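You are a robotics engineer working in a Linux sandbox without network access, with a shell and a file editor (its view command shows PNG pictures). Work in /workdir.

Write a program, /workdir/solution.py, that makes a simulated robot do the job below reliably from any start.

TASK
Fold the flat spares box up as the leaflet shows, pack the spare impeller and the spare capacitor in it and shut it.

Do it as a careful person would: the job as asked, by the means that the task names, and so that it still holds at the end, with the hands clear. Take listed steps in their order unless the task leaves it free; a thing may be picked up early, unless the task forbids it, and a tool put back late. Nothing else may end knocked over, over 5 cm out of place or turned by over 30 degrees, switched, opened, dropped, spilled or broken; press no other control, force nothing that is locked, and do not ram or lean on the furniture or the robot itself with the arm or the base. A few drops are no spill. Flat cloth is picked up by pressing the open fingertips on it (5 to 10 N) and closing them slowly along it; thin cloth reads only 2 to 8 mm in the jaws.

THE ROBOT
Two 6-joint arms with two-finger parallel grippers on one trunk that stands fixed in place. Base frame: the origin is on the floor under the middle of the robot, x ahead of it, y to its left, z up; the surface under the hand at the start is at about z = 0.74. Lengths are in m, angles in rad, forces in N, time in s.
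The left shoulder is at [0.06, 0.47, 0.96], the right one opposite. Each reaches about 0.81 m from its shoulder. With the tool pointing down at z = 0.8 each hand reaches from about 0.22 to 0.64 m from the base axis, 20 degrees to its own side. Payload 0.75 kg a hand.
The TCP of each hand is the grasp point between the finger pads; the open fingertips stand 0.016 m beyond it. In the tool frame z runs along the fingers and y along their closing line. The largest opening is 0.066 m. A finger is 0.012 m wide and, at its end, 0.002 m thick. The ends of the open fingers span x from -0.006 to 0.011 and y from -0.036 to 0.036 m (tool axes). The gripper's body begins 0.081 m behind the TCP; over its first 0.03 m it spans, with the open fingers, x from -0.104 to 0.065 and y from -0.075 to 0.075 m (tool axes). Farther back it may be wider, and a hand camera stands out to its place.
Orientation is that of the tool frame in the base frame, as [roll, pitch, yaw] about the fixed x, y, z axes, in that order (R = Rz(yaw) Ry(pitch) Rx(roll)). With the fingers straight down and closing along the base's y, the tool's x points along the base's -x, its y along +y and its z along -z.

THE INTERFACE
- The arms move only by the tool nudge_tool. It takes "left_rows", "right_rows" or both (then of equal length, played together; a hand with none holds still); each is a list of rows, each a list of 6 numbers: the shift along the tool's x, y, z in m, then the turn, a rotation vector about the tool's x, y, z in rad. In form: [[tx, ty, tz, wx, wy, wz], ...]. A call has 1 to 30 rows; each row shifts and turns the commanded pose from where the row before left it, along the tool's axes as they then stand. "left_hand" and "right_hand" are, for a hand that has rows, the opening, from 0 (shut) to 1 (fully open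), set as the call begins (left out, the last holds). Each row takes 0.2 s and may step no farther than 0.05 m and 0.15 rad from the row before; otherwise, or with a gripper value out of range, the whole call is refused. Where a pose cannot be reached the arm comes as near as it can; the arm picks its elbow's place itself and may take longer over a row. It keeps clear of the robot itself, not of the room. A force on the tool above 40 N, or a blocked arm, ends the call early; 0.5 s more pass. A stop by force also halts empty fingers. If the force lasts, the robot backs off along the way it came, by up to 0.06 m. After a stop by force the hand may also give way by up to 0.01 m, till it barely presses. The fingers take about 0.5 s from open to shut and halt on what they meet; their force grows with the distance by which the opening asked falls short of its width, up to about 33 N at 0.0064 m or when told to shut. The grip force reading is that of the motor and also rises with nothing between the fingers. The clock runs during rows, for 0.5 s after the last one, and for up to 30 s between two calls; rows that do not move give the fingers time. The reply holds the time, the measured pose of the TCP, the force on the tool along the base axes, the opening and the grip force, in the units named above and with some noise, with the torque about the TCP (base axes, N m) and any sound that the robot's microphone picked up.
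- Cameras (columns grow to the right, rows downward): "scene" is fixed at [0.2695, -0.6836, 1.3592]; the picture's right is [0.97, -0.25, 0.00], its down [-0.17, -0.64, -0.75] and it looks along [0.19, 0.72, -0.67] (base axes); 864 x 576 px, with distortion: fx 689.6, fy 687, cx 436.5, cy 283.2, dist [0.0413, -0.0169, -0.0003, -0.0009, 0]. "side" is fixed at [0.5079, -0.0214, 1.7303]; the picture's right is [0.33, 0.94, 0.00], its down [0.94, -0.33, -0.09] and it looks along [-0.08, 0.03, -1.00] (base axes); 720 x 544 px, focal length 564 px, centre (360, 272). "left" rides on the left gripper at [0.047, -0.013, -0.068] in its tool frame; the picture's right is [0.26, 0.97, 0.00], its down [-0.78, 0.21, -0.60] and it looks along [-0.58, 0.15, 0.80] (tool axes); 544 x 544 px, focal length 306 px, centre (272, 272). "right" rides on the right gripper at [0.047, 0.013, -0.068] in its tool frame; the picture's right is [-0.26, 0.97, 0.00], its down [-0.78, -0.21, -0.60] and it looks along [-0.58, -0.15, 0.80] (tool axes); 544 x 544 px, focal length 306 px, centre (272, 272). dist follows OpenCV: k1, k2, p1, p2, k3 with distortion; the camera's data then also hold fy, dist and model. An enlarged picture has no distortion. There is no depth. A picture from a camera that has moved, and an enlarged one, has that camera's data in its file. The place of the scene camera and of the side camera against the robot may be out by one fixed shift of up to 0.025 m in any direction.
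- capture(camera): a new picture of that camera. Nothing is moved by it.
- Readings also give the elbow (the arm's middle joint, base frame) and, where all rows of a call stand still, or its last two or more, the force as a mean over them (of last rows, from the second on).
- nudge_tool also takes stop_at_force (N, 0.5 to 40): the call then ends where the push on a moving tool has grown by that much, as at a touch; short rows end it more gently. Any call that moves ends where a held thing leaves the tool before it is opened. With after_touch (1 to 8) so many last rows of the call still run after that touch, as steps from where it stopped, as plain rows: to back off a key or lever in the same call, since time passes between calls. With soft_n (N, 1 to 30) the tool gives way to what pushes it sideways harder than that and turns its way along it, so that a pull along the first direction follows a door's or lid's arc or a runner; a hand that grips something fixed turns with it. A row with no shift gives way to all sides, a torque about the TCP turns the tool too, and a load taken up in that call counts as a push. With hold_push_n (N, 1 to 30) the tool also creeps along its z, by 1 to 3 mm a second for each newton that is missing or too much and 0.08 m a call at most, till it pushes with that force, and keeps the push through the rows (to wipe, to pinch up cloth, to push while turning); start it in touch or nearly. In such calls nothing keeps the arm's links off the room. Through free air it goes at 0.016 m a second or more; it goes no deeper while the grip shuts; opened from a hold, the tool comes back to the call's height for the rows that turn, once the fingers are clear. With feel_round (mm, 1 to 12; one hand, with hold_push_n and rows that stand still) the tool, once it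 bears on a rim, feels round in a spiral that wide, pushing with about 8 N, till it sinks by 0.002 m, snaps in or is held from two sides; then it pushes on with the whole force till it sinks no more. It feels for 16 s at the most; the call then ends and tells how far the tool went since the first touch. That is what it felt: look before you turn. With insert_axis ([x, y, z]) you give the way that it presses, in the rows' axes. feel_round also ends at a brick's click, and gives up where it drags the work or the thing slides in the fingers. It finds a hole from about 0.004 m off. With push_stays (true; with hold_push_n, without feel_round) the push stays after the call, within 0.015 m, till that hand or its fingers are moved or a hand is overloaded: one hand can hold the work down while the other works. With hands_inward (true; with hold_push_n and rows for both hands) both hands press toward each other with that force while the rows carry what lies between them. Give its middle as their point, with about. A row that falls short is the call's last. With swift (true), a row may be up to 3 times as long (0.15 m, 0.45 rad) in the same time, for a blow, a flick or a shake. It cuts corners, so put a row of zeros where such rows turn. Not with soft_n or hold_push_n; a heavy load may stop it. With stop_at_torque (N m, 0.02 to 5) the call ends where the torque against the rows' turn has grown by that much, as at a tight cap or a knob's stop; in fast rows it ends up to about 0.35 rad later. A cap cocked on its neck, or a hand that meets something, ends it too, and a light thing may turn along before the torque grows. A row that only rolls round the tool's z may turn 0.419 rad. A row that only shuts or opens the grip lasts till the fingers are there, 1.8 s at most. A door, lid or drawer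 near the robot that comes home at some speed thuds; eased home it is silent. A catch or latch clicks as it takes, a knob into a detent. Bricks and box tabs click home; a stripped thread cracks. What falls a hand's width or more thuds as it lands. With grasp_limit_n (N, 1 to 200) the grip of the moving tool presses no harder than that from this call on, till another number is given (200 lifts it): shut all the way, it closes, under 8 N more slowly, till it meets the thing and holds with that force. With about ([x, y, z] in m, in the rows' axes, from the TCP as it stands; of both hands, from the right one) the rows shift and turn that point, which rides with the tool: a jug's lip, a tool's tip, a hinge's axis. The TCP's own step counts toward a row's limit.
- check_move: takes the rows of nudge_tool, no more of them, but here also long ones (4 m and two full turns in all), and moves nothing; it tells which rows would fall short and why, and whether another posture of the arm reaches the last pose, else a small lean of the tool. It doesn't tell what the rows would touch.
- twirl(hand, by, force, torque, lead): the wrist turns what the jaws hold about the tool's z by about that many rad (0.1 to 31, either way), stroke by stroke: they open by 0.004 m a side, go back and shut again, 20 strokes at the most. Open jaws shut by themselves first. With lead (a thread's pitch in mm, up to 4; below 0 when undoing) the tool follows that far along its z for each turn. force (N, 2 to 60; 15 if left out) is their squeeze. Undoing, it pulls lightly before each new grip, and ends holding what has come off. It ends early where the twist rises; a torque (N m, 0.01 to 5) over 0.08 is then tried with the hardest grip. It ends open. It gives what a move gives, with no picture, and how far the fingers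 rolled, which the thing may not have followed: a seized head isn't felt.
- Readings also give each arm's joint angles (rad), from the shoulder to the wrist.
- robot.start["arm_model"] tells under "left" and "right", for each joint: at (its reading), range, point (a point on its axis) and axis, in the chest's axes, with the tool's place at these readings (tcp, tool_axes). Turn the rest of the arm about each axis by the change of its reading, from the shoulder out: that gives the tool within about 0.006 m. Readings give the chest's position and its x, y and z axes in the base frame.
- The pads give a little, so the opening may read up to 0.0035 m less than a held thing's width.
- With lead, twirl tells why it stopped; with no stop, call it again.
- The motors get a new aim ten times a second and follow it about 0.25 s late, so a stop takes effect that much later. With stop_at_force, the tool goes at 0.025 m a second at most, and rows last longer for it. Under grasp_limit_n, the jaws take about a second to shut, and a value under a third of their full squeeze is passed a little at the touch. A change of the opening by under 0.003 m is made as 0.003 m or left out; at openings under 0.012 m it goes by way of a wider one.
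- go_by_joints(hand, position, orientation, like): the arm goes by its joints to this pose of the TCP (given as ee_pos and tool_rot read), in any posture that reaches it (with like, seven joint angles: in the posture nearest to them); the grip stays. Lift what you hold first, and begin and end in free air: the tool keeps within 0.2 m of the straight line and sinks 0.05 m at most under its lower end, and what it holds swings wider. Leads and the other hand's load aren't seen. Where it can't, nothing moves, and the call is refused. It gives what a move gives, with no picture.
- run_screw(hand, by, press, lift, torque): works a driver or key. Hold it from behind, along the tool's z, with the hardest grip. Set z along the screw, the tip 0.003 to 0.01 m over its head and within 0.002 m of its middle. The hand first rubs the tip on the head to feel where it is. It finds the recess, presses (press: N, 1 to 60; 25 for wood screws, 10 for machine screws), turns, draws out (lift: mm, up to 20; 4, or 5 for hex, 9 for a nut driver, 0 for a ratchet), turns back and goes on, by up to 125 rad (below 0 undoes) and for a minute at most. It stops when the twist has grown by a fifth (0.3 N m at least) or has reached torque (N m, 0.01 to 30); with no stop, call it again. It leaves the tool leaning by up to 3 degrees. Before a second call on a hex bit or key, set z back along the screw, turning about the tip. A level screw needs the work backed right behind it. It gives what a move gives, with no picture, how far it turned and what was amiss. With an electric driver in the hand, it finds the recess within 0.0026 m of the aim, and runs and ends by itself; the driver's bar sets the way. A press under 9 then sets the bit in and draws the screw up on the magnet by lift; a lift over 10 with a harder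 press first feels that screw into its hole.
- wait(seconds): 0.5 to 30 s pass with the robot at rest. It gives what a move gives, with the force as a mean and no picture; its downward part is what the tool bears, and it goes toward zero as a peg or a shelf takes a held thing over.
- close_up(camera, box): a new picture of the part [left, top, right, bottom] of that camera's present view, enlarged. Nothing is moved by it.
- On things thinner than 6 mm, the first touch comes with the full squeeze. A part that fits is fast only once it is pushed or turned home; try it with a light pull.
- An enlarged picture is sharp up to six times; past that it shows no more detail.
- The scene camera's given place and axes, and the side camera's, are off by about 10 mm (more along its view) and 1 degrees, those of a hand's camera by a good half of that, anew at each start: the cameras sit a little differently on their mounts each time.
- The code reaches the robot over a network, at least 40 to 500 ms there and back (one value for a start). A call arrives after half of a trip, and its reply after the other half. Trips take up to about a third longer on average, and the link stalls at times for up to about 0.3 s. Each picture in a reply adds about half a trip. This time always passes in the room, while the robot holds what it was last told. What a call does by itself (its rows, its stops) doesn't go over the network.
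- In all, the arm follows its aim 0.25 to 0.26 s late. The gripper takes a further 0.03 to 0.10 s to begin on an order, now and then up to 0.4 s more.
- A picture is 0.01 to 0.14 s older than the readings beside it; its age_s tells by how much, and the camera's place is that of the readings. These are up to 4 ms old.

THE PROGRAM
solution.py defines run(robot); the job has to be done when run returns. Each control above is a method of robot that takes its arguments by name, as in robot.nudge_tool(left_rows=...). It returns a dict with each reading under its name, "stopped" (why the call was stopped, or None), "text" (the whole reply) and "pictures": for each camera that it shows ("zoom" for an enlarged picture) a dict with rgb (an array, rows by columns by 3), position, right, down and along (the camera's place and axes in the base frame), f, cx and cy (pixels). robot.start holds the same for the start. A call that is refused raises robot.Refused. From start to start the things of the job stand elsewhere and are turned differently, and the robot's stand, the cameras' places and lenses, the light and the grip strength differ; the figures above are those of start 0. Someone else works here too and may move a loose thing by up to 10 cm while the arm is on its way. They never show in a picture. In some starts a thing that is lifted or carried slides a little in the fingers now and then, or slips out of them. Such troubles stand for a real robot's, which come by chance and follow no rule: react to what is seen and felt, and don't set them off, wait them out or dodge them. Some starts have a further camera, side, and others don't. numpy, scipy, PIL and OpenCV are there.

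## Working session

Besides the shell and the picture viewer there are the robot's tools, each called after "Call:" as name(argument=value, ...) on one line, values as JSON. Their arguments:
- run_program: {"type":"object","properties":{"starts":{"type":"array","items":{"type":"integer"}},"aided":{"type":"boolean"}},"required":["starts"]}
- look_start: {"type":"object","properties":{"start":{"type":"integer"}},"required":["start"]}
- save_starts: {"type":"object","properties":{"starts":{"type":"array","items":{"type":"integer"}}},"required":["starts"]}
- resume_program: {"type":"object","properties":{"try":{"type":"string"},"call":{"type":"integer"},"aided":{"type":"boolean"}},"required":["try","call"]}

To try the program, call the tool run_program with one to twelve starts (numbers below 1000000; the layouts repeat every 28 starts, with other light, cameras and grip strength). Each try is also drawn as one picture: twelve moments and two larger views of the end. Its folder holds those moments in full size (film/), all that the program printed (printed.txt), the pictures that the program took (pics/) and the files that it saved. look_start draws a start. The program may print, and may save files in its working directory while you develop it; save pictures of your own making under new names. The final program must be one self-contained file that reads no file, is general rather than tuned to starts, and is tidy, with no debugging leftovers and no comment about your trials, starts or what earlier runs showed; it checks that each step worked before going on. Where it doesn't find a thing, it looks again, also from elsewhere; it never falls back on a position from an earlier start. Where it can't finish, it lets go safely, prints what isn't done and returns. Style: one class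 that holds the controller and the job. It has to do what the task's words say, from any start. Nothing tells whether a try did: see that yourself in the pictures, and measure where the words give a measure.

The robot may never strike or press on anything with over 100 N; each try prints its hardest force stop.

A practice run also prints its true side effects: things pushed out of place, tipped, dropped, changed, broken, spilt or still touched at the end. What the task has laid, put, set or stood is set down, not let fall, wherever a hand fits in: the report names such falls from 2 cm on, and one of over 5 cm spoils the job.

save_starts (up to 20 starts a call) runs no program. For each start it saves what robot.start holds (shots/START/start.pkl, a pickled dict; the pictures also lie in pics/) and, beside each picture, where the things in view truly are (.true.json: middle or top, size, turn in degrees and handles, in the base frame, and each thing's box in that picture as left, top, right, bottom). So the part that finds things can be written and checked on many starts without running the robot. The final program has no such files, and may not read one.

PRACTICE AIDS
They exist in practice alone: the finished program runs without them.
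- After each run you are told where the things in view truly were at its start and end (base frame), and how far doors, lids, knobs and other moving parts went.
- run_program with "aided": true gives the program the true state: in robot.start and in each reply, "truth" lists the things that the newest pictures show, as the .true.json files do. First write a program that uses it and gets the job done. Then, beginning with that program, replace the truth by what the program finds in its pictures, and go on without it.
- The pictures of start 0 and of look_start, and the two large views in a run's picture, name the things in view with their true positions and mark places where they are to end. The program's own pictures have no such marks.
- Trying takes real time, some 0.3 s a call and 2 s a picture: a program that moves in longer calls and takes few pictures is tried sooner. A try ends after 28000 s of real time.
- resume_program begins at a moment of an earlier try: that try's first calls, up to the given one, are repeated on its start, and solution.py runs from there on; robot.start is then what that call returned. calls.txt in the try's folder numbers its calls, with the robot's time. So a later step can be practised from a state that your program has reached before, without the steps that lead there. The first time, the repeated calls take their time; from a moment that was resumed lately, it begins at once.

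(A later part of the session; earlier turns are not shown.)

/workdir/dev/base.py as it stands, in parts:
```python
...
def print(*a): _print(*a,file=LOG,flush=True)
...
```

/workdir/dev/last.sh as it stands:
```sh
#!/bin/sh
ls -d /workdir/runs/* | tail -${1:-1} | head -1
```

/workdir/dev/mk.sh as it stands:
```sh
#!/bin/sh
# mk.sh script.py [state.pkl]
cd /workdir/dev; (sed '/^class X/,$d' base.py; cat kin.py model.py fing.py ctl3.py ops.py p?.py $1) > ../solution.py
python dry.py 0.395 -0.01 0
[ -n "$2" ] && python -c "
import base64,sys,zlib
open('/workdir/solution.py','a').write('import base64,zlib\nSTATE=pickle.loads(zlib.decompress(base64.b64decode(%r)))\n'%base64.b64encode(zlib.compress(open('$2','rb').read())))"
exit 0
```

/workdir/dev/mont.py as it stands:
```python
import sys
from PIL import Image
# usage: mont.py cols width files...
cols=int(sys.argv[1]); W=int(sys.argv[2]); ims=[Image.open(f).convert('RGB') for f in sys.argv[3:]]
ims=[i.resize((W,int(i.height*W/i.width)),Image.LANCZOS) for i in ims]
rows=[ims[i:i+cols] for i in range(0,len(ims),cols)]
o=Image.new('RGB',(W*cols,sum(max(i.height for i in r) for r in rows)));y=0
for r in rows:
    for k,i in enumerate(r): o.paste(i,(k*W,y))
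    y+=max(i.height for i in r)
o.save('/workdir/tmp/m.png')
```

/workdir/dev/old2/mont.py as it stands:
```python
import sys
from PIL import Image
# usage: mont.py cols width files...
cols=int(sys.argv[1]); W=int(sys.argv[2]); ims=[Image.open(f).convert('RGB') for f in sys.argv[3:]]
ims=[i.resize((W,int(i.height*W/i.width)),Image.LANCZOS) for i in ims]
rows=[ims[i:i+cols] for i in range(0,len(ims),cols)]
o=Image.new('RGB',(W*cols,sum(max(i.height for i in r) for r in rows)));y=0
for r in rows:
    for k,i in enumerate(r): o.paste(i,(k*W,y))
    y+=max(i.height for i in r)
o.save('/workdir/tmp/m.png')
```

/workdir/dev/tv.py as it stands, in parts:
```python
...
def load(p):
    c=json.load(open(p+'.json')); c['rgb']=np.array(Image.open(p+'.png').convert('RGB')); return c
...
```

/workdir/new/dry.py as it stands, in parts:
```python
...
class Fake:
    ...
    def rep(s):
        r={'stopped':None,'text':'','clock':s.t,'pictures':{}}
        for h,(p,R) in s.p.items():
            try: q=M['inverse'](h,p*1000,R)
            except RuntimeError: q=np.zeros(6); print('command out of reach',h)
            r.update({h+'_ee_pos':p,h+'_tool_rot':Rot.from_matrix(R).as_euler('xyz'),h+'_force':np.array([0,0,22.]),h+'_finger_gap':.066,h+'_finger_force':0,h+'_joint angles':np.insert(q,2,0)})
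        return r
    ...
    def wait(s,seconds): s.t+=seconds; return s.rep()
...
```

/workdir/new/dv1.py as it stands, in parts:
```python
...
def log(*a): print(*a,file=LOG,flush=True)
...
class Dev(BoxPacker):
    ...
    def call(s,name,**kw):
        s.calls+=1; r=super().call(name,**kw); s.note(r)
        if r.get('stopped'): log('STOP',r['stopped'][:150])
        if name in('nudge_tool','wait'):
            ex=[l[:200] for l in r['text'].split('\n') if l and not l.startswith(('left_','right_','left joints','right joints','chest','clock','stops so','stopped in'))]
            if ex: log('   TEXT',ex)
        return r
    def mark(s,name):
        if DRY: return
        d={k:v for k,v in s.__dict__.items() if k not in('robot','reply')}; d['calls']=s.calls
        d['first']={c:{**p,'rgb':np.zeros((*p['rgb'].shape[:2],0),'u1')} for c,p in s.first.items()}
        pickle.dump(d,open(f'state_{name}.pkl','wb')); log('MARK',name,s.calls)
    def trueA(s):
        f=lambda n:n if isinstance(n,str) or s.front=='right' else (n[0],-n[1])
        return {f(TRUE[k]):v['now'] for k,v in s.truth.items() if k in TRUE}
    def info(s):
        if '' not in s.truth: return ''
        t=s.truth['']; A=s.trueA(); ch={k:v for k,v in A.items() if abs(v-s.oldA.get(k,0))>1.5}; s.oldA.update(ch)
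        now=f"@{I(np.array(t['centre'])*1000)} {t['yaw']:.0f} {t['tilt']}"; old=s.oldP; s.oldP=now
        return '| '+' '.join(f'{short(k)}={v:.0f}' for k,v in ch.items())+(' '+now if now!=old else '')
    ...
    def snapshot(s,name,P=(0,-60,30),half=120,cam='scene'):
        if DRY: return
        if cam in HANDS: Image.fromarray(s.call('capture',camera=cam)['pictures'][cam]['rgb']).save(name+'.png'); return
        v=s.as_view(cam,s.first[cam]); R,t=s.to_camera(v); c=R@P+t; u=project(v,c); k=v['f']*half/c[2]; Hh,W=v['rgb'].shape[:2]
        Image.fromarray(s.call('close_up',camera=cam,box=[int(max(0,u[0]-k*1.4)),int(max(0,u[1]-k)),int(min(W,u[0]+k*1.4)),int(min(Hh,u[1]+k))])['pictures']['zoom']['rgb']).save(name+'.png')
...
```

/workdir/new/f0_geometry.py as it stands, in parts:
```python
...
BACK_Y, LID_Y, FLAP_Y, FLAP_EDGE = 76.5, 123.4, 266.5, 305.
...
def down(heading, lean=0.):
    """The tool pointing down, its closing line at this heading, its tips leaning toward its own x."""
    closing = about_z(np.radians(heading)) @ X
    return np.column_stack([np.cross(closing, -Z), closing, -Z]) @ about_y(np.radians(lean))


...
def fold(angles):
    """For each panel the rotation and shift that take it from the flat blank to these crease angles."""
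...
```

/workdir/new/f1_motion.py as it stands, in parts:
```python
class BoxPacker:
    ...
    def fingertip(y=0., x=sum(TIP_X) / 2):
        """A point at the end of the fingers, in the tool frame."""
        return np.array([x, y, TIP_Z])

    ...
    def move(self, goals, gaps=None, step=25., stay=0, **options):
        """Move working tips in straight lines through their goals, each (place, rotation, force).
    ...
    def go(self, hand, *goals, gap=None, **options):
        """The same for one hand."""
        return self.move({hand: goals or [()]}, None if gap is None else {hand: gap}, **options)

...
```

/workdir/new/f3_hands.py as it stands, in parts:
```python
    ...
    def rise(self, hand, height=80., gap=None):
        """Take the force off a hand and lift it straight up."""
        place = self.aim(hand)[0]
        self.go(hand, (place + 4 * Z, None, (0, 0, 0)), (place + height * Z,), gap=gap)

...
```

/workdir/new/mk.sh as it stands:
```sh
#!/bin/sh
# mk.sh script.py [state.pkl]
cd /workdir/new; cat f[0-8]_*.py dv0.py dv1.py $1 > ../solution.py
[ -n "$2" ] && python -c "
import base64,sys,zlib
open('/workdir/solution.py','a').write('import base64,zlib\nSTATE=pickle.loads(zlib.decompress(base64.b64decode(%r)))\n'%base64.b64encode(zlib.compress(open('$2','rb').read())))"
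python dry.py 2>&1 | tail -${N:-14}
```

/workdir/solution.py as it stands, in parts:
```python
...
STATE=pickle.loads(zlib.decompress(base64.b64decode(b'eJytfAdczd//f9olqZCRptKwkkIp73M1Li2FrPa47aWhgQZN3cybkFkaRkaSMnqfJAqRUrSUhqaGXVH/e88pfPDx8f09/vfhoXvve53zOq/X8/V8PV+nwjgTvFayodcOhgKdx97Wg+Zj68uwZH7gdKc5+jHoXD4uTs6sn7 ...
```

```bash
cd /workdir/new; cat f5_lid.py dv0.py dv1.py dry.py x3.py
```

```text
    # ------------------------------------------------------------------ folding the back and the lid

    def grip_front_wall(self):
        hand = self.front
        self.tip[hand] = self.fingertip()
        for _ in range(3):
            self.approach({hand: ((0, WALL_Y, 90), down(90))}, {hand: 44})
            self.go(hand, ((0, WALL_Y, 22),))
            self.go(hand, gap=0, stay=3)
            if 6.5 < self.gap(hand) < 11:
                return
            self.go(hand, (), ((0, WALL_Y, 90),), gap=44)
        raise RuntimeError('the front wall could not be gripped')

    def fold_back_ears(self):
        self.hold_down(self.front, (0, WALL_Y), down(0, 35), 12, height=WALL_TOP)
        for side in (NEAR, FAR):
            self.fold_ear(self.rear, side, 1)
            self.locate(retreat=False)
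        self.rise(self.front, 40)
        self.park(self.rear)

    def crease_back_wall(self):
        """Pin the back wall and tip the tray up, so that the lid afterwards stands clear of the bench."""
        hand, pin, hinge = self.front, self.rear, np.array([0, BACK_Y, CARD / 2])
        self.grip_front_wall()
        self.carry(hand, 395, -100)
        self.hold_down(pin, (0, BACK_Y + 13), down(180, 38), 16, gap=0)
        place, rotation = self.aim(hand)

        def at(angle):
            return hinge + turn(X, -angle) @ (place - hinge), turn(X, -angle) @ rotation

        self.go(hand, *map(at, range(8, 33, 8)), step=10, stay=8)
        self.go(hand, *map(at, (26, 20)), step=10)
        self.move({hand: [at(16), at(8), at(0)], pin: [(self.aim(pin)[0] + (0, 10, 70) * np.array(k), None, (0, 0, 0)) for k in (.2, .6, 1)]}, step=12)
        self.angles['back'] = 13.
        self.swing({pin: ((0, 330, 150), turn(X, -52) @ down(90))}, {pin: OPEN})
        self.go(hand, (), (self.aim(hand)[0] + 70 * Z,), gap=30)
        self.locate({'back': 4., 'lid': 2.})

    def hold_lid(self, x, y, force):
        """Press the lid, which stands a little off the bench, flat with the front hand."""
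        hand, spot = self.front, np.array([x, y, CARD])
        rotation, shift = fold(self.angles)['lid']
        self.go(hand, (rotation @ spot + shift + 8 * Z, down(180, -36)))
        self.go(hand, (spot, None, -10 * Z), step=4)
        self.press(hand, force)

    def release_lid(self):
        place = self.aim(self.front)[0]
        self.go(self.front, (place + 3 * Z, None, (0, 0, 0)), (place + 30 * Z,), step=5)
        self.go(self.front, (place + 85 * Z,))

    def start_lid_flap(self, name):
        """Put a finger under a wing or the flap, press the lid flat and lift the finger."""
        hand, holder, fork = self.rear, self.front, turn(X, -52) @ down(90)
        if name == 'flap':
            out, hinge, hold = Y, np.array([0, FLAP_Y, 0]), (0, 200)
            way = [(27, 7), (25, 12), (20, 19), (13, 24), (6, 27), (0, 27)]
        else:
            out, hinge, hold = name[1] * X, np.array([name[1] * WING_X, 232, 0]), (name[1] * 25, 200)
            way = [(32, 7), (30, 12), (26, 17), (20, 21), (13, 24), (7, 25)]
        way = [hinge + out * outside + Z * z for outside, z in way]
        self.tip[hand], self.tip[holder] = self.fingertip(OPEN / 2), self.fingertip(x=TIP_X[1])
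        self.approach({hand: (way[0] + (0, 55, 50), fork), holder: ((*hold, 88), down(180, -36))}, {hand: OPEN, holder: OPEN},
                      {'back': 4., 'lid': 2.})
        self.go(hand, (way[0] + 50 * Y,), (way[0],), step=12)
        self.hold_lid(*hold, 20)
        self.go(hand, *[(place, None, 6 * Z - (2 + k) * out) for k, place in enumerate(way[1:])], step=4, stay=4)
        self.go(hand, (way[-1] + 28 * out, None, (0, 0, 0)), (way[-1] + 28 * out + (0, 35, 25),), (way[0] + (0, 55, 80),))
        self.release_lid()
        self.angles[name] = 45.
        self.locate({name: 20., 'back': 4.})

    def overfold_lid_flap(self, name, angle):
        hand, holder = self.rear, self.front
        if name == 'flap':
            out, hinge, width = Y, np.array([0, FLAP_Y, 0]), FLAP_EDGE - FLAP_Y
        else:
            out, hinge, width = name[1] * X, np.array([name[1] * WING_X, 228, 0]), WING
        self.approach({hand: (hinge + (0, 30, 110), down(180, 20)), holder: ((0, 150, 88), down(180, -36))})
        self.hold_lid(0, 150, 18)
        self.overfold(hand, hinge, out, down(180, 20), width, angle)
        self.release_lid()
        self.angles[name] = 80.
        self.locate({name: 15., 'back': 4.})
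# ---------------------------------------------------------------- development overlay
import pickle,copy,sys
from PIL import Image
QLO=np.array([-3.054,-1.815,0.035,-3.054,-1.833,-3.054]); QHI=np.array([3.054,1.222,3.107,3.054,2.199,3.054])
BOXES={'rail':(-28,22,-75,75,-108,-78),'motor':(-45,25,-40,40,-150,-90),'brk':(-105,-30,-23,23,-140,-81),'cam':(25,64,-29,4,-100,-54),'wrist':(-22,22,-35,35,-220,-140)}
def _pts(b):
    lo,hi=np.array(b[::2],float),np.array(b[1::2],float); g=[np.linspace(l,u,max(2,int((u-l)/14)+1)) for l,u in zip(lo,hi)]
    G=np.stack(np.meshgrid(*g),-1).reshape(-1,3); return G[((G==lo)|(G==hi)).any(1)]
BP={k:_pts(b) for k,b in BOXES.items()}
def body(h,q,g):
    p,R=forward(h,q); w=p-R@Z*HAND; e=SHOULDER+about_z(q[0])@about_y(q[1]+CRANK)@Z*UPPER_ARM; e=MIRROR@e if h=='left' else e
    R=R@MIRROR if h=='right' else R; P={k:v@R.T+p for k,v in BP.items()}
    F=[(xx,s*(g/2+yy),16-d) for s in (1,-1) for d in np.linspace(0,60,9) for xx in (8.3+.21*d,-1.5-.35*d) for yy in (.09*d,2.3+min(.42*d,22))]
    P['fing']=np.array(F)@R.T+p
    u=unit(e-w); a=unit(np.cross(u,Z)); b=np.cross(u,a)
    P['arm']=np.array([w+u*d+a*i+b*j for d in range(0,300,25) for i in(-22,22) for j in(-22,22)])
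    return P,p,R
def sdf(P,b):
    lo,hi=np.array(b[::2]),np.array(b[1::2]); d=np.maximum(lo-P,P-hi); return (np.linalg.norm(np.maximum(d,0),axis=1)+np.minimum(d.max(1),0)).min()
def wrist_reach(q): p,R=forward('right',q); return np.linalg.norm(p-R@Z*HAND-SHOULDER)
TRUE={'front wall':'front','wall top':'top','inner wall':'inner','back wall':'back','lid':'lid','lid flap':'flap'}
for _w,_k in (('right',1),('left',-1)): TRUE.update({_w+' side':('side',_k),_w+' front ear':('front ear',_k),_w+' back ear':('back ear',_k),_w+' lid wing':('wing',_k)})
def short(n): return n if isinstance(n,str) else {'side':'side','front ear':'ear','back ear':'rear','wing':'wing'}[n[0]]+'-+'[n[1]>0]
LOG=open('log.txt','w'); DRY=False; STATE=None
def log(*a): print(*a,file=LOG,flush=True)
I=lambda v:','.join(str(int(round(e))) for e in v)
class Dev(BoxPacker):
    calls=0; quiet=False
    def __init__(s,robot,state=None):
        super().__init__(robot); s.truth={}; s.oldA={}; s.oldP=''; s.grip={h:66 for h in HANDS}; s.first=robot.start['pictures']; s.note(robot.start)
        if state: s.__dict__.update(state); robot.start['pictures']=s.first; s.quiet=s.keep_views=False
    def note(s,r):
        for t in r.get('truth',[]) or []: s.truth[t['name'].replace('flat spares box','').strip()]=t
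    def call(s,name,**kw):
        s.calls+=1; r=super().call(name,**kw); s.note(r)
        if r.get('stopped'): log('STOP',r['stopped'][:150])
        if name in('nudge_tool','wait'):
            ex=[l[:200] for l in r['text'].split('\n') if l and not l.startswith(('left_','right_','left joints','right joints','chest','clock','stops so','stopped in'))]
            if ex: log('   TEXT',ex)
        return r
    def mark(s,name):
        if DRY: return
        d={k:v for k,v in s.__dict__.items() if k not in('robot','reply')}; d['calls']=s.calls
        d['first']={c:{**p,'rgb':np.zeros((*p['rgb'].shape[:2],0),'u1')} for c,p in s.first.items()}
        pickle.dump(d,open(f'state_{name}.pkl','wb')); log('MARK',name,s.calls)
    def trueA(s):
        f=lambda n:n if isinstance(n,str) or s.front=='right' else (n[0],-n[1])
        return {f(TRUE[k]):v['now'] for k,v in s.truth.items() if k in TRUE}
    def info(s):
        if '' not in s.truth: return ''
        t=s.truth['']; A=s.trueA(); ch={k:v for k,v in A.items() if abs(v-s.oldA.get(k,0))>1.5}; s.oldA.update(ch)
        now=f"@{I(np.array(t['centre'])*1000)} {t['yaw']:.0f} {t['tilt']}"; old=s.oldP; s.oldP=now
        return '| '+' '.join(f'{short(k)}={v:.0f}' for k,v in ch.items())+(' '+now if now!=old else '')
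    def where(s):
        f=sys._getframe(2)
        while f.f_code.co_name in('go','move','swing','swing_joints','follow','track','locate'): f=f.f_back
        return f.f_code.co_name[:11]+':'+str(f.f_lineno-f.f_code.co_firstlineno)
    def follow(s,paths,gaps,**kw):
        s.grip.update(gaps); tag=s.where()
        if DRY: s.clear({h:[q for q,_ in v] for h,v in paths.items()},tag)
        ok=super().follow(paths,gaps,**kw)
        if not DRY and not s.quiet and not tag.startswith(('find_bl','survey','approach','park')):
            for h in paths: p=s.place(h); log(f"{tag} {h[0]} {I(p)} e{I(p-s.aim(h)[0])} F{I(s.push(h))} g{s.gap(h):.1f}/{s.reply[h+'_finger_force']:.0f}",s.info())
        return ok
    def track(s,views,creases,reach):
        o,A=s.origin.copy(),dict(s.angles); ok=super().track(views,creases,reach); T=s.trueA()
        e=f"err {I(s.origin[:2]-np.array(s.truth['']['centre'][:2])*1000)} {(np.degrees(np.arctan2(s.axes[0,1],s.axes[1,1]))+s.truth['']['yaw']+180)%360-180:.1f}" if '' in s.truth else ''
        log('  see',s.where(),s.calls,'ok' if ok else 'FAIL',' '.join(f"{v['fitted']}/{v['tested']}" for v in views),'moved',I((s.origin-o)[:2]),e,' '.join(f'{short(k)}={s.angles.get(k,0):.0f}({T.get(k,np.nan):.0f})' for k,v in creases.items() if v>2.5 or abs(s.angles.get(k,0)-T.get(k,s.angles.get(k,0)))>4),s.info())
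        if not ok or getattr(s,'keep_views',False): pickle.dump((views,o,s.axes,A,s.rig,creases,T),open(f'see{s.calls:03d}.pkl','wb'))
        return ok
    def calibrate(s,views,reach):
        ok=super().calibrate(views,reach); log('calib',ok,' '.join(f"{v['fitted']}/{v['tested']}" for v in views),I(s.origin),s.info(),'slack',round(max(np.linalg.norm(v['slack'][3:]) for v in views),1))
        if not ok: pickle.dump((views,s.origin,s.axes,{},s.rig,{},{}),open(f'see{s.calls:03d}.pkl','wb'))
        return ok
    def locate(s,*a,**k): return True if DRY else super().locate(*a,**k)
    def gap(s,h): return {'grip_ear_edges':40,'grip_front_wall':8,'seat_tabs':8}.get(sys._getframe(1).f_code.co_name,2) if DRY else super().gap(h)
    def press(s,*a):
        if not DRY: super().press(*a)
    def snapshot(s,name,P=(0,-60,30),half=120,cam='scene'):
        if DRY: return
        if cam in HANDS: Image.fromarray(s.call('capture',camera=cam)['pictures'][cam]['rgb']).save(name+'.png'); return
        v=s.as_view(cam,s.first[cam]); R,t=s.to_camera(v); c=R@P+t; u=project(v,c); k=v['f']*half/c[2]; Hh,W=v['rgb'].shape[:2]
        Image.fromarray(s.call('close_up',camera=cam,box=[int(max(0,u[0]-k*1.4)),int(max(0,u[1]-k)),int(min(W,u[0]+k*1.4)),int(min(Hh,u[1]+k))])['pictures']['zoom']['rgb']).save(name+'.png')
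    def clear(s,qs,tag):
        n=max(len(v) for v in qs.values()); worst={}
        def low(k,d,lim):
            if d<lim and d<worst.get(k,99): worst[k]=d
        T=fold(s.angles)
        for k in sorted({*range(0,n,2),n-1}):
            Bd={h:body(h,qs[h][k] if h in qs else s.joints[h],s.grip[h]) for h in HANDS}
            for h,g in (HANDS,HANDS[::-1]):
                _,p,R=Bd[g]
                for a,P in Bd[h][0].items():
                    L=(P-p)@R
                    if np.linalg.norm(L,axis=1).min()<260:
                        for b,box in BOXES.items(): low(f'{h[0]}.{a}-{b}',sdf(L,box),14)
                    if h in qs:
                        low(f'{h[0]}.{a}-plate',sdf(P,(-500,165,-600,600,0,830)),14); low(f'{h[0]}.{a}-leaflet',sdf(P-np.outer(P[:,2]-740,[.35,0,0]),(615,900,-300,300,0,1000)),5)
                        if a!='fing':
                            low(f'{h[0]}.{a}-table',P[:,2].min()-740,10); Lb=(P-s.origin)@s.axes
                            if Lb[:,2].min()<280:
                                for nm,(Q,t) in T.items():
                                    if t.any(): pl=PANELS[nm][3]; low(f'{h[0]}.{a}-{nm}',sdf((Lb-t)@Q,(pl[:,0].min(),pl[:,0].max(),pl[:,1].min(),pl[:,1].max(),0,3)),8)
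                        elif tag.startswith(('find','appr','park','surv')): low(f'{h[0]}.fing-table',P[:,2].min()-740,25)
                if h in qs:
                    q=qs[h][k]; low(h[0]+'.reach',606-wrist_reach(q),14); low(h[0]+'.q5',np.degrees(abs(q[4])),17); low(h[0]+'.limit',np.degrees(min((q-QLO).min(),(QHI-q).min())),5)
        if worst: log('   !!',tag,' '.join(f'{k}={v:.0f}' for k,v in sorted(worst.items(),key=lambda e:e[1])[:4]))
import sys,os,pickle
os.chdir('/workdir/tmp'); src=open('/workdir/solution.py').read().replace("LOG=open('log.txt','w')","LOG=sys.stdout")
M={}; exec(src,M); M['DRY']=True
import numpy as np
from scipy.spatial.transform import Rotation as Rot
class Fake:
    Refused=RuntimeError
    def __init__(s):
        s.p={'left':(np.array([.34,.14,1.01]),M['down'](90)),'right':(np.array([.32,-.15,1.04]),M['down'](90))}; s.t=0
        if M['STATE']: s.p={h:(p/1000,R) for h,(p,R) in M['STATE']['command'].items()}
        s.start=s.rep()
    def rep(s):
        r={'stopped':None,'text':'','clock':s.t,'pictures':{}}
        for h,(p,R) in s.p.items():
            try: q=M['inverse'](h,p*1000,R)
            except RuntimeError: q=np.zeros(6); print('command out of reach',h)
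            r.update({h+'_ee_pos':p,h+'_tool_rot':Rot.from_matrix(R).as_euler('xyz'),h+'_force':np.array([0,0,22.]),h+'_finger_gap':.066,h+'_finger_force':0,h+'_joint angles':np.insert(q,2,0)})
        return r
    def go_by_joints(s,hand,position,orientation,like=None): s.p[hand]=(np.array(position),Rot.from_euler('xyz',orientation).as_matrix()); s.t+=1; return s.rep()
    def wait(s,seconds): s.t+=seconds; return s.rep()
    def nudge_tool(s,**kw):
        for h in s.p:
            p,R=s.p[h]
            for w in kw.get(h+'_rows',[]): p=p+R@w[:3]; R=R@M['spin'](w[3:]); n=len(kw[h+'_rows'])
            s.p[h]=(p,R)
        s.t+=0.2*n+0.7; return s.rep()
def find_blank(s):
    for h in M['HANDS']: s.restart(h)
    for h,o in (M['HANDS'],M['HANDS'][::-1]):
        s.swing_joints({h:s.posture(*M['SURVEY']),o:s.posture(*M['ASIDE'])})
        for p in M['CALIBRATION']+(M['ASIDE'],): s.swing_joints({h:s.posture(*p)})
    a=[float(v) for v in sys.argv[1:4]] or (387,-17,-14); s.origin=np.array([a[0],a[1],740.]); s.axes=M['turn'](M['Z'],a[2])
M['Dev'].find_blank=find_blank; M['Dev'].place=lambda s,h:s.aim(h)[0]
f=Fake(); M['run'](f); print('time',round(f.t))
def run(robot):
    s=Dev(robot,STATE); s.keep_views=True; hand=s.rear; g=s.front
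    s.tip[hand]=s.fingertip()
    def at(b,l,c,force=2.,lean=38):
        R,t=fold({'back':b,'lid':l})['lid']; h=16.5*np.tan(np.radians(min(58,max(0,62-b-l))))+4.9*abs(np.sin(np.radians(b+l-180+lean)))
        p=R@(0,c,-h)+t; p[2]=max(p[2],6)
        return p,down(180,lean),force*R[:,2]
    s.swing({hand:((0,340,90),down(180,38))})
    s.hold_down(g,(0,WALL_Y),down(180,-45),16,height=WALL_TOP)
    s.go(hand,((0,320,9),),at(8,0,254,0))
    s.go(hand,*[at(b,0,250) for b in (15,25,35,45,55,65,75,83,90)],step=15)
    s.go(hand,*[at(90,l,c) for l,c in ((10,235),(20,215),(30,198),(42,185),(55,185))],step=10)
    s.snapshot('s0',(0,0,60),110)
    s.tip[g]=s.fingertip(x=TIP_X[0]); push=down(180,-27)
    p=s.aim(g)[0]; s.go(g,(p+4*Z,None,(0,0,0)),((0,-102,68),),((0,-102,72),push))
    s.go(hand,at(90,65,185,3),step=5); s.mark('ready')
    s.snapshot('s1',(0,-40,60),80)
    s.go(g,((0,-90,72),),((0,-80,63),None,Y),((0,-72,57),None,3*Y),((0,-63,55),None,5*Y),step=3)
    s.snapshot('s2',(0,-40,60),80)
    for l in (72,77,81): s.go(hand,at(90,l,185,10),step=2)
    s.snapshot('s3',(0,-40,60),80)
    s.go(g,((0,-85,58),None,(0,0,0)),((0,-120,90),))
    s.go(hand,at(90,90,185,10),step=2); s.go(hand,at(90,90,185,18),stay=5); s.call('wait',seconds=5)
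    s.go(hand,(None,None,(0,0,0)),(at(90,70,185)[0],),step=2,stay=3)
    s.rise(hand,80)
    for k in range(3): s.call('wait',seconds=20); s.call('capture',camera='scene'); log(s.info(), s.trueA().get('lid'))
    s.snapshot('s9',(0,0,40),100)
```

```bash
cd /workdir/new; python - <<'E'
s=open('dry.py').read()
s=s.replace("    def wait(s,seconds)","    def capture(s,camera): return s.rep()\n    def wait(s,seconds)")
open('dry.py','w').write(s)
E
N=30 ./mk.sh x3.py ../runs/060_start5/state_wing+.pkl; ls ../start0/pics; ls ../runs | tail -5
```

```text
|  -0.4
|  -0.4
|  -0.4
time 104
000_left.json
000_left.png
000_right.json
000_right.png
000_scene.json
000_scene.png
000_side.json
000_side.png
057_start5
058_start5
059_start5
060_start5
061_start5
```

View /workdir/start0/pics/000_scene.png

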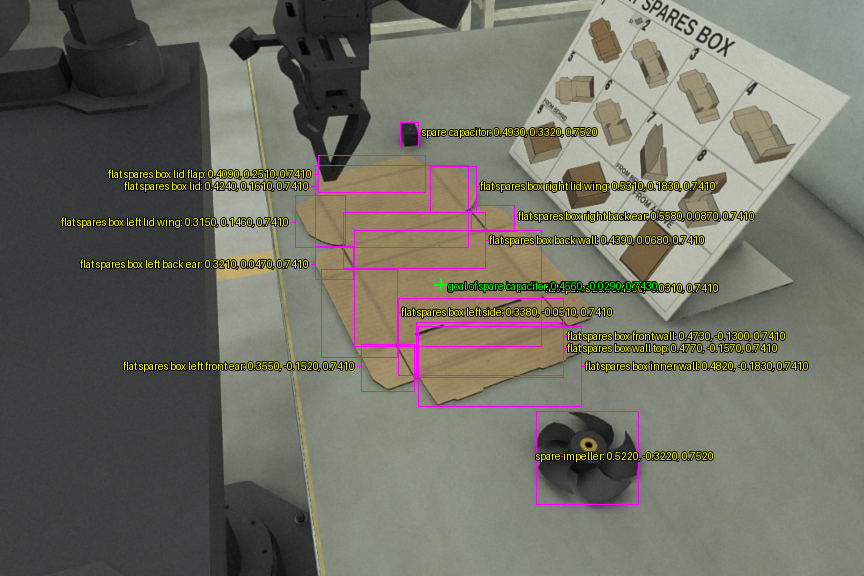

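Call:
resume_program(try="060_start5", call=425, aided=true)

```text
start 5: the program ran to its end; ended at 711 s after 37 calls; force stops 1, the hardest at 40 N; side effects: sp box lid is still touched; picture: runs/062_start5/film.png
truly, at the start (base frame, m): flat spares box middle [0.387, -0.017, 0.741], turned -14.0 degrees; spare impeller middle [0.534, -0.287, 0.752], turned -124.0 degrees; flat spares box inside top [0.387, -0.015, 0.743], turned -14.0 degrees; spare capacitor middle [0.41, 0.456, 0.752], turned 113.0 degrees; flat spares box inner wall middle [0.349, -0.166, 0.741], turned to 0.0 degrees (shut 90.0, open 0.0); flat spares box wall top middle [0.355, -0.14, 0.741], turned to -0.0 degrees (shut 90.0, open 0.0); flat spares box front wall middle [0.362, -0.114, 0.741], turned to -0.0 degrees (shut 90.0, open 0.0); flat spares box right front ear middle [0.478, -0.146, 0.741], turned to -0.0 degrees (shut 90.0, open 0.0); flat spares box left front ear middle [0.245, -0.087, 0.741], turned to -0.0 degrees (shut 90.0, open 0.0); flat spares box right side middle [0.503, -0.047, 0.741], turned to 0.0 degrees (shut 90.0, open 0.0); flat spares box left lid wing middle [0.329, 0.202, 0.741], turned to 0.0 degrees (shut 90.0, open 0.0); flat spares box left back ear middle [0.295, 0.109, 0.741], turned to 0.0 degrees (shut 90.0, open 0.0); flat spares box lid middle [0.435, 0.172, 0.741], turned to 0.0 degrees (shut 90.0, open 0.0); flat spares box left side middle [0.27, 0.012, 0.741], turned to 0.0 degrees (shut 90.0, open 0.0); flat spares box back wall middle [0.411, 0.08, 0.741], turned to -0.0 degrees (shut 90.0, open 0.0); flat spares box lid flap middle [0.457, 0.26, 0.741], turned to 0.0 degrees (shut 90.0, open 0.0)
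truly, at the end (base frame, m): flat spares box middle [0.41, -0.114, 0.741], turned 3.0 degrees; spare impeller middle [0.534, -0.287, 0.752], turned -124.0 degrees; flat spares box inside top [0.41, -0.113, 0.743], turned 3.0 degrees; spare capacitor middle [0.41, 0.456, 0.752], turned 113.0 degrees; flat spares box lid flap middle [0.409, -0.084, 0.923], turned to 37.3 degrees (shut 90.0, open 0.0); flat spares box wall top middle [0.414, -0.188, 0.789], turned to 86.8 degrees (shut 90.0, open 0.0); flat spares box lid middle [0.407, -0.04, 0.847], turned to 55.6 degrees (shut 90.0, open 0.0); flat spares box front wall middle [0.414, -0.191, 0.765], turned to 89.4 degrees (shut 90.0, open 0.0); flat spares box inner wall middle [0.414, -0.184, 0.766], turned to 92.4 degrees (shut 90.0, open 0.0); flat spares box left front ear middle [0.346, -0.191, 0.765], turned to 89.6 degrees (shut 90.0, open 0.0); flat spares box left lid wing middle [0.318, -0.062, 0.843], turned to 97.7 degrees (shut 90.0, open 0.0); flat spares box right lid wing middle [0.496, -0.053, 0.843], turned to 100.1 degrees (shut 90.0, open 0.0); flat spares box left side middle [0.314, -0.119, 0.765], turned to 89.4 degrees (shut 90.0, open 0.0); flat spares box back wall middle [0.406, -0.025, 0.761], turned to 57.2 degrees (shut 90.0, open 0.0); flat spares box right side middle [0.507, -0.11, 0.765], turned to 89.1 degrees (shut 90.0, open 0.0); flat spares box left back ear middle [0.337, -0.044, 0.765], turned to 88.7 degrees (shut 90.0, open 0.0)
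truly, parts that move: flat spares box inner wall turns from 90 (shut) to 0 (open) degrees: 0 at the start, 0 to 92.4 on the way, 92.4 at the end; flat spares box wall top turns from 90 (shut) to 0 (open) degrees: -0 at the start, -0 to 87 on the way, 86.8 at the end; flat spares box front wall turns from 90 (shut) to 0 (open) degrees: -0 at the start, -0 to 90.6 on the way, 89.4 at the end; flat spares box right front ear turns from 90 (shut) to 0 (open) degrees: -0 at the start, -0 to 89.6 on the way, 89.6 at the end; flat spares box left front ear turns from 90 (shut) to 0 (open) degrees: -0 at the start, -0 to 90.9 on the way, 89.6 at the end; flat spares box right side turns from 90 (shut) to 0 (open) degrees: 0 at the start, 0 to 89.3 on the way, 89.1 at the end; flat spares box left lid wing turns from 90 (shut) to 0 (open) degrees: 0 at the start, 0 to 166.4 on the way, 97.7 at the end; flat spares box left back ear turns from 90 (shut) to 0 (open) degrees: 0 at the start, 0 to 111.9 on the way, 88.7 at the end
```

```bash
cd /workdir; d=$(dev/last.sh); cut -c1-190 $d/log.txt; python dev/mont.py 3 520 $d/s0.png $d/s1.png $d/s2.png $d/s3.png $d/s9.png
```

```text
run:7 l 1,341,89 e1,1,-1 F8,-1,-4 g66.0/0 | 
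  see approach:4 431 ok 30/31 133/152 254/255 281/283 moved -1,-1 err 1,-1 -0.3  | 
hold_down:4 r 0,-74,56 e0,-1,-3 F2,0,3 g66.0/0 | 
hold_down:5 r -1,-74,50 e-1,-1,0 F-4,-2,15 g66.0/0 | 
press:6 r -1,-75,50 e-1,-1,0 F-6,-2,18 g66.0/0 | 
run:9 l 1,262,4 e1,6,-2 F-8,11,4 g66.0/1 | flap=60
run:10 l -1,83,174 e-1,2,-1 F-7,10,-1 g66.0/0 | lid=11 back=80 flap=50 @408,-84,742 2 0
run:11 l 1,27,88 e1,0,2 F-6,9,4 g66.0/0 | lid=51 back=90 @408,-84,741 2 0
run:14 r 2,-102,71 e2,0,-1 F0,-1,-5 g66.0/0 | 
run:15 l 0,22,77 e0,0,1 F-5,8,6 g65.8/0 | lid=64
MARK ready 440
run:17 r 3,-70,54 e3,-7,-1 F-12,-17,6 g66.0/0 | flap=92 @410,-83,741 3 0
run:19 l 3,22,77 e3,3,6 F-12,23,18 g66.0/0 | rear-=105 rear+=105
run:19 l 3,21,75 e3,3,9 F-12,27,23 g66.0/0 | rear-=112 lid=66 flap=98 rear+=112 @411,-83,741 2 0
STOP stopped in row 3 (left hand): the force on the tool passed its limit at 40 N (the readings are from after the stop); the commanded pose is now the mea
run:19 l 4,21,74 e0,0,0 F-1,4,8 g66.0/0 | rear-=99 flap=95 rear+=98
run:21 r -2,-120,89 e-2,0,-1 F8,4,-4 g66.0/0 | rear-=92 lid=69 flap=54 rear+=91
run:22 l 4,15,57 e4,0,5 F-5,9,17 g66.0/0 | lid=86 flap=30 @412,-85,741 2 0
run:22 l 4,14,57 e4,0,4 F1,3,20 g66.0/1 | flap=26 @412,-86,741 2 0
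run:23 l 1,20,72 e1,1,-1 F7,-9,-4 g66.0/0 | lid=75 back=86 flap=37 rear+=90 @409,-86,741 2 0
rise:3 l 1,23,153 e1,3,0 F0,1,-6 g66.0/0 | rear-=89 lid=56 back=59 @410,-112,741 3 0
|  @410,-114,741 3 0 55.6
|  55.6
| back=57 55.6
```

View /workdir/tmp/m.png

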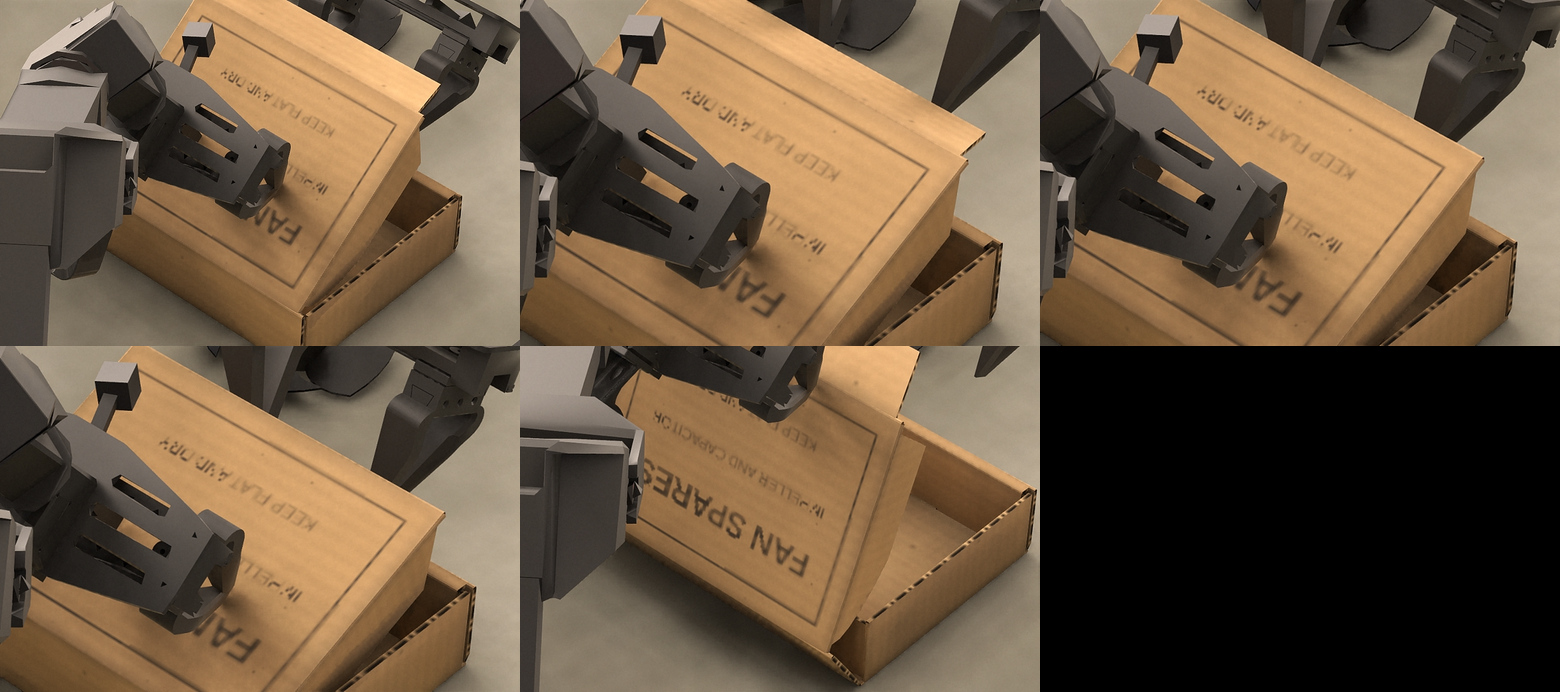

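```bash
cd /workdir; ls runs/062_start5 | head -30; cat runs/062_start5/printed.txt | head; cut -c1-170 runs/061_start5/log.txt; grep -n "" runs/062_start5/calls.txt | tail -5
```

```text
calls.txt
film
film.png
log.txt
pics
printed.txt
s0.png
s1.png
s2.png
s3.png
s9.png
see431.pkl
solution.py
state_ready.pkl
run:7 l -1,321,89 e-1,1,-1 F8,-2,-5 g66.0/0 | 
  see approach:4 459 ok 80/88 67/83 283/286 283/287 moved 0,0 err 2,-1 -0.4  | 
hold_down:4 r -1,-77,56 e-1,-2,-3 F2,1,3 g66.0/0 | 
hold_down:5 r -1,-77,49 e-1,-2,-1 F-4,-2,13 g66.0/0 | 
press:6 r -1,-77,49 e-1,-3,-1 F-1,-3,21 g66.0/0 | 
run:9 l 2,255,7 e2,3,0 F-6,9,9 g66.0/0 | 
run:10 l 1,204,121 e1,0,1 F0,1,-7 g66.0/0 | lid=11 back=35 @408,-78,743 2 1
run:10 l -1,123,169 e-1,1,1 F-8,8,-1 g66.0/0 | back=64 @408,-78,744 2 2
run:10 l -1,78,175 e-1,1,0 F-7,9,0 g66.0/0 | back=80
run:13 l -1,17,158 e-1,2,-1 F-8,11,0 g66.0/0 | lid=28 back=90
run:13 l -1,-17,126 e-1,3,-5 F-8,13,1 g66.0/0 | lid=50 @408,-78,743 2 1
run:13 l 0,-38,92 e0,3,-5 F-8,14,3 g66.0/0 | lid=72 @408,-78,742 2 1
run:13 l -1,-43,73 e-1,3,-5 F-9,14,3 g66.0/0 | lid=82
run:13 l -1,-47,56 e-1,2,-5 F-9,14,4 g66.0/0 | lid=91 @409,-78,742 2 0
run:13 l 0,-50,52 e0,0,2 F-4,8,6 g66.0/0 | lid=93
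run:15 l 1,-50,51 e1,0,1 F-10,16,16 g66.0/0 |  @409,-78,741 2 0
rise:3 r 3,-76,110 e3,-2,0 F-1,-1,-5 g66.0/0 | flap=105 @409,-79,741 2 0
MARK pressed 479
run:17 l 0,-50,60 e0,0,5 F8,-10,-4 g66.0/0 | lid=90 back=89 flap=103
run:18 l -1,-47,62 e-1,2,-1 F9,-14,-5 g66.0/0 | 
run:19 l 0,-30,112 e0,3,-1 F9,-11,-3 g66.0/0 | lid=68 back=84 @409,-78,741 2 0
458:458 689.7 s wait
459:459 689.8 s capture
460:460 710.4 s wait
461:461 710.4 s capture
462:462 710.5 s close_up
```

```bash
cd /workdir; ls shots/5 shots/5/pics; python - <<'E'
import json,glob
f=sorted(glob.glob('/workdir/shots/5/pics/*scene*.true.json'))[0]
d=json.load(open(f))
for t in d if isinstance(d,list) else d.get('things',d): print(json.dumps(t)[:420])
E
```

```text
shots/5:
pics
start.pkl

shots/5/pics:
000_left.json
000_left.png
000_left.true.json
000_right.json
000_right.png
000_right.true.json
000_scene.json
000_scene.png
000_scene.true.json
000_side.json
000_side.png
000_side.true.json
{"name": "flat spares box", "centre": [0.387, -0.017, 0.741], "size": [0.193, 0.153, 0.003], "yaw": -14.0, "tilt": 0, "foot_top_z": [0.74, 0.743], "box": [445, 278, 535, 355]}
{"name": "spare impeller", "centre": [0.534, -0.287, 0.752], "size": [0.098, 0.1, 0.025], "yaw": -124.0, "tilt": 0, "foot_top_z": [0.74, 0.765], "box": [496, 219, 536, 243]}
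{"name": "flat spares box inside", "top": [0.387, -0.015, 0.743], "size": [0.166, 0.116], "yaw": -14.0}
{"name": "spare capacitor", "centre": [0.41, 0.456, 0.752], "size": [0.038, 0.024, 0.024], "yaw": 113.0, "tilt": 0, "foot_top_z": [0.74, 0.764], "box": [291, 411, 314, 437]}
{"name": "flat spares box inner wall", "centre": [0.349, -0.166, 0.741], "handles": [[0.345, -0.181, 0.741]], "moves": "turns", "axis": [-0.97, 0.25, 0.0], "pivot": [0.355, -0.143, 0.741], "now": 0.0, "shut_open": [90.0, 0.0], "box": [509, 265, 571, 320]}
{"name": "flat spares box wall top", "centre": [0.355, -0.14, 0.741], "moves": "turns", "axis": [-0.97, 0.25, 0.0], "pivot": [0.356, -0.137, 0.741], "now": -0.0, "shut_open": [90.0, 0.0], "box": [507, 271, 555, 320]}
{"name": "flat spares box front wall", "centre": [0.362, -0.114, 0.741], "moves": "turns", "axis": [-0.97, 0.25, 0.0], "pivot": [0.368, -0.091, 0.741], "now": -0.0, "shut_open": [90.0, 0.0], "box": [490, 271, 554, 329]}
{"name": "flat spares box right front ear", "centre": [0.478, -0.146, 0.741], "handles": [[0.468, -0.167, 0.741]], "moves": "turns", "axis": [-0.97, 0.25, 0.0], "pivot": [0.486, -0.118, 0.741], "now": -0.0, "shut_open": [90.0, 0.0], "box": [478, 262, 508, 278]}
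{"name": "flat spares box left front ear", "centre": [0.245, -0.087, 0.741], "handles": [[0.249, -0.111, 0.741]], "moves": "turns", "axis": [-0.97, 0.25, 0.0], "pivot": [0.252, -0.058, 0.741], "now": -0.0, "shut_open": [90.0, 0.0], "box": [535, 320, 565, 342]}
{"name": "flat spares box right side", "centre": [0.503, -0.047, 0.741], "moves": "turns", "axis": [-0.25, -0.97, 0.0], "pivot": [0.48, -0.041, 0.741], "now": 0.0, "shut_open": [90.0, 0.0], "box": [453, 268, 487, 292]}
{"name": "flat spares box left lid wing", "centre": [0.329, 0.202, 0.741], "handles": [[0.319, 0.216, 0.741]], "moves": "turns", "axis": [0.25, 0.97, 0.0], "pivot": [0.345, 0.195, 0.741], "now": 0.0, "shut_open": [90.0, 0.0], "box": [425, 362, 454, 391]}
{"name": "flat spares box left back ear", "centre": [0.295, 0.109, 0.741], "handles": [[0.309, 0.126, 0.741]], "moves": "turns", "axis": [0.97, -0.25, 0.0], "pivot": [0.288, 0.084, 0.741], "now": 0.0, "shut_open": [90.0, 0.0], "box": [455, 355, 488, 375]}
{"name": "flat spares box lid", "centre": [0.435, 0.172, 0.741], "moves": "turns", "axis": [0.97, -0.25, 0.0], "pivot": [0.417, 0.103, 0.741], "now": 0.0, "shut_open": [90.0, 0.0], "box": [356, 322, 454, 388]}
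{"name": "flat spares box left side", "centre": [0.27, 0.012, 0.741], "moves": "turns", "axis": [0.25, 0.97, 0.0], "pivot": [0.293, 0.007, 0.741], "now": 0.0, "shut_open": [90.0, 0.0], "box": [477, 329, 546, 369]}
{"name": "flat spares box back wall", "centre": [0.411, 0.08, 0.741], "moves": "turns", "axis": [0.97, -0.25, 0.0], "pivot": [0.405, 0.057, 0.741], "now": -0.0, "shut_open": [90.0, 0.0], "box": [432, 318, 476, 363]}
{"name": "flat spares box lid flap", "centre": [0.457, 0.26, 0.741], "handles": [[0.46, 0.271, 0.741]], "moves": "turns", "axis": [0.97, -0.25, 0.0], "pivot": [0.452, 0.241, 0.741], "now": 0.0, "shut_open": [90.0, 0.0], "box": [343, 334, 392, 390]}
```

```bash
cd /workdir/new; cat > x3.py <<'E'
def run(robot):
    s=Dev(robot,STATE); s.keep_views=True; hand=s.rear; g=s.front
    def at(b,l,c,force=2.,lean=38):
        R,t=fold({'back':b,'lid':l})['lid']; h=16.5*np.tan(np.radians(min(58,max(0,62-b-l))))+4.9*abs(np.sin(np.radians(b+l-180+lean)))
        p=R@(0,c,-h)+t; p[2]=max(p[2],6)
        return p,down(180,lean),force*R[:,2]
    def fl(l,f,r,force=2.):
        R,t=fold({'back':90,'lid':l,'flap':f})['flap']
        return R@(0,FLAP_Y+r,-3)+t,down(180,-45),force*R[:,2]
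    s.tip[g]=s.fingertip()
    s.go(g,((0,-112,80),),((0,-105,118),down(180,-45)),fl(65,35,28,0))
    s.go(g,*[fl(65,f,27) for f in (60,75,90,105)],step=5)
    s.snapshot('s1',(0,-40,60),80)
    way=((69,108,27),(73,108,25),(77,104,19),(80,100,12))
    s.move({hand:[at(90,l,185,5) for l,_,_ in way],g:[fl(*w) for w in way]},step=3)
    s.snapshot('s2',(0,-40,60),80)
    s.go(g,((0,-85,66),None,(0,0,0)),((0,-120,95),))
    s.snapshot('s3',(0,-40,60),80); s.mark('tucked')
    s.go(hand,at(90,90,185,10),step=2); s.go(hand,at(90,90,185,14),stay=5); s.call('wait',seconds=5)
    s.go(hand,(None,None,(0,0,0)),(at(90,70,185)[0],),step=2,stay=3)
    s.rise(hand,100)
    for k in range(3): s.call('wait',seconds=20); s.call('capture',camera='scene'); s.call('capture',camera='side'); log(s.info(), s.trueA().get('lid'), s.trueA().get('back'), s.trueA().get('flap'))
    s.snapshot('s9',(0,0,40),100)
E
N=30 ./mk.sh x3.py ../runs/062_start5/state_ready.pkl
```

```text
|  63.8 90.5 49.6
|  63.8 90.5 49.6
|  63.8 90.5 49.6
time 83
```

Call:
resume_program(try="062_start5", call=440, aided=true)

```text
start 5: the program ran to its end; ended at 707 s after 22 calls; force stops 0; side effects: sp box flap is still touched; picture: runs/063_start5/film.png
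truly, at the start (base frame, m): flat spares box middle [0.387, -0.017, 0.741], turned -14.0 degrees; spare impeller middle [0.534, -0.287, 0.752], turned -124.0 degrees; flat spares box inside top [0.387, -0.015, 0.743], turned -14.0 degrees; spare capacitor middle [0.41, 0.456, 0.752], turned 113.0 degrees; flat spares box inner wall middle [0.349, -0.166, 0.741], turned to 0.0 degrees (shut 90.0, open 0.0); flat spares box wall top middle [0.355, -0.14, 0.741], turned to -0.0 degrees (shut 90.0, open 0.0); flat spares box front wall middle [0.362, -0.114, 0.741], turned to -0.0 degrees (shut 90.0, open 0.0); flat spares box right front ear middle [0.478, -0.146, 0.741], turned to -0.0 degrees (shut 90.0, open 0.0); flat spares box left front ear middle [0.245, -0.087, 0.741], turned to -0.0 degrees (shut 90.0, open 0.0); flat spares box right side middle [0.503, -0.047, 0.741], turned to 0.0 degrees (shut 90.0, open 0.0); flat spares box left lid wing middle [0.329, 0.202, 0.741], turned to 0.0 degrees (shut 90.0, open 0.0); flat spares box left back ear middle [0.295, 0.109, 0.741], turned to 0.0 degrees (shut 90.0, open 0.0); flat spares box lid middle [0.435, 0.172, 0.741], turned to 0.0 degrees (shut 90.0, open 0.0); flat spares box left side middle [0.27, 0.012, 0.741], turned to 0.0 degrees (shut 90.0, open 0.0); flat spares box back wall middle [0.411, 0.08, 0.741], turned to -0.0 degrees (shut 90.0, open 0.0); flat spares box lid flap middle [0.457, 0.26, 0.741], turned to 0.0 degrees (shut 90.0, open 0.0)
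truly, at the end (base frame, m): flat spares box middle [0.41, -0.111, 0.741], turned 3.0 degrees; spare impeller middle [0.534, -0.287, 0.752], turned -124.0 degrees; flat spares box inside top [0.41, -0.109, 0.743], turned 3.0 degrees; spare capacitor middle [0.41, 0.456, 0.752], turned 113.0 degrees; flat spares box lid flap middle [0.408, -0.062, 0.928], turned to 35.4 degrees (shut 90.0, open 0.0); flat spares box wall top middle [0.413, -0.184, 0.789], turned to 87.0 degrees (shut 90.0, open 0.0); flat spares box front wall middle [0.413, -0.188, 0.765], turned to 89.4 degrees (shut 90.0, open 0.0); flat spares box lid middle [0.406, -0.027, 0.848], turned to 53.3 degrees (shut 90.0, open 0.0); flat spares box inner wall middle [0.413, -0.181, 0.766], turned to 92.2 degrees (shut 90.0, open 0.0); flat spares box left front ear middle [0.346, -0.187, 0.765], turned to 89.6 degrees (shut 90.0, open 0.0); flat spares box left lid wing middle [0.317, -0.048, 0.846], turned to 97.5 degrees (shut 90.0, open 0.0); flat spares box right lid wing middle [0.496, -0.04, 0.846], turned to 99.9 degrees (shut 90.0, open 0.0); flat spares box left side middle [0.313, -0.115, 0.765], turned to 89.5 degrees (shut 90.0, open 0.0); flat spares box right side middle [0.507, -0.107, 0.765], turned to 89.2 degrees (shut 90.0, open 0.0); flat spares box back wall middle [0.406, -0.02, 0.76], turned to 53.2 degrees (shut 90.0, open 0.0); flat spares box left back ear middle [0.336, -0.04, 0.765], turned to 88.7 degrees (shut 90.0, open 0.0)
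truly, parts that move: flat spares box inner wall turns from 90 (shut) to 0 (open) degrees: 0 at the start, 0 to 92.4 on the way, 92.2 at the end; flat spares box wall top turns from 90 (shut) to 0 (open) degrees: -0 at the start, -0 to 87 on the way, 87 at the end; flat spares box front wall turns from 90 (shut) to 0 (open) degrees: -0 at the start, -0 to 90.5 on the way, 89.4 at the end; flat spares box right front ear turns from 90 (shut) to 0 (open) degrees: -0 at the start, -0 to -0 on the way, -0 at the end; flat spares box left front ear turns from 90 (shut) to 0 (open) degrees: -0 at the start, -0 to 89.6 on the way, 89.6 at the end; flat spares box right side turns from 90 (shut) to 0 (open) degrees: 0 at the start, 0 to 89.2 on the way, 89.2 at the end; flat spares box left lid wing turns from 90 (shut) to 0 (open) degrees: 0 at the start, 0 to 97.8 on the way, 97.5 at the end; flat spares box left back ear turns from 90 (shut) to 0 (open) degrees: 0 at the start, 0 to 90.3 on the way, 88.7 at the end
```

```bash
cd /workdir; d=$(dev/last.sh); cut -c1-190 $d/log.txt; python dev/mont.py 2 600 $d/s1.png $d/s2.png $d/s3.png $d/s9.png
```

```text
run:10 r -1,-82,107 e-1,-1,-1 F-7,-4,3 g66.0/0 | 
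run:11 r 2,-68,81 e2,-5,-3 F-8,-10,4 g66.0/0 | lid=72 back=87 flap=88 @409,-81,741 3 0
run:14 l 2,16,71 e2,0,8 F-9,16,15 g66.0/1 | lid=74 back=91 @409,-79,741 3 0
run:14 r 2,-73,60 e2,-4,-1 F4,-2,3 g66.0/0 | 
run:16 r -2,-122,93 e-2,-2,-2 F8,3,-5 g66.0/0 | lid=84 flap=48 @408,-77,741 3 0
MARK tucked 447
run:18 l 1,14,58 e1,-1,5 F-8,12,15 g66.0/0 | lid=87 flap=26 @409,-79,741 3 0
run:18 l 1,14,57 e1,-1,5 F-4,7,16 g66.0/0 | flap=22
run:19 l -1,21,72 e-1,2,0 F8,-9,-4 g66.0/0 | lid=77 back=86 flap=35 @408,-79,741 3 0
rise:3 l 0,23,173 e0,4,1 F0,1,-6 g66.0/0 | lid=55 back=56 @410,-111,741 3 0
| back=54 54.3 54.5 35.4
| lid=54 53.6 53.7 35.4
|  53.3 53.2 35.4
```

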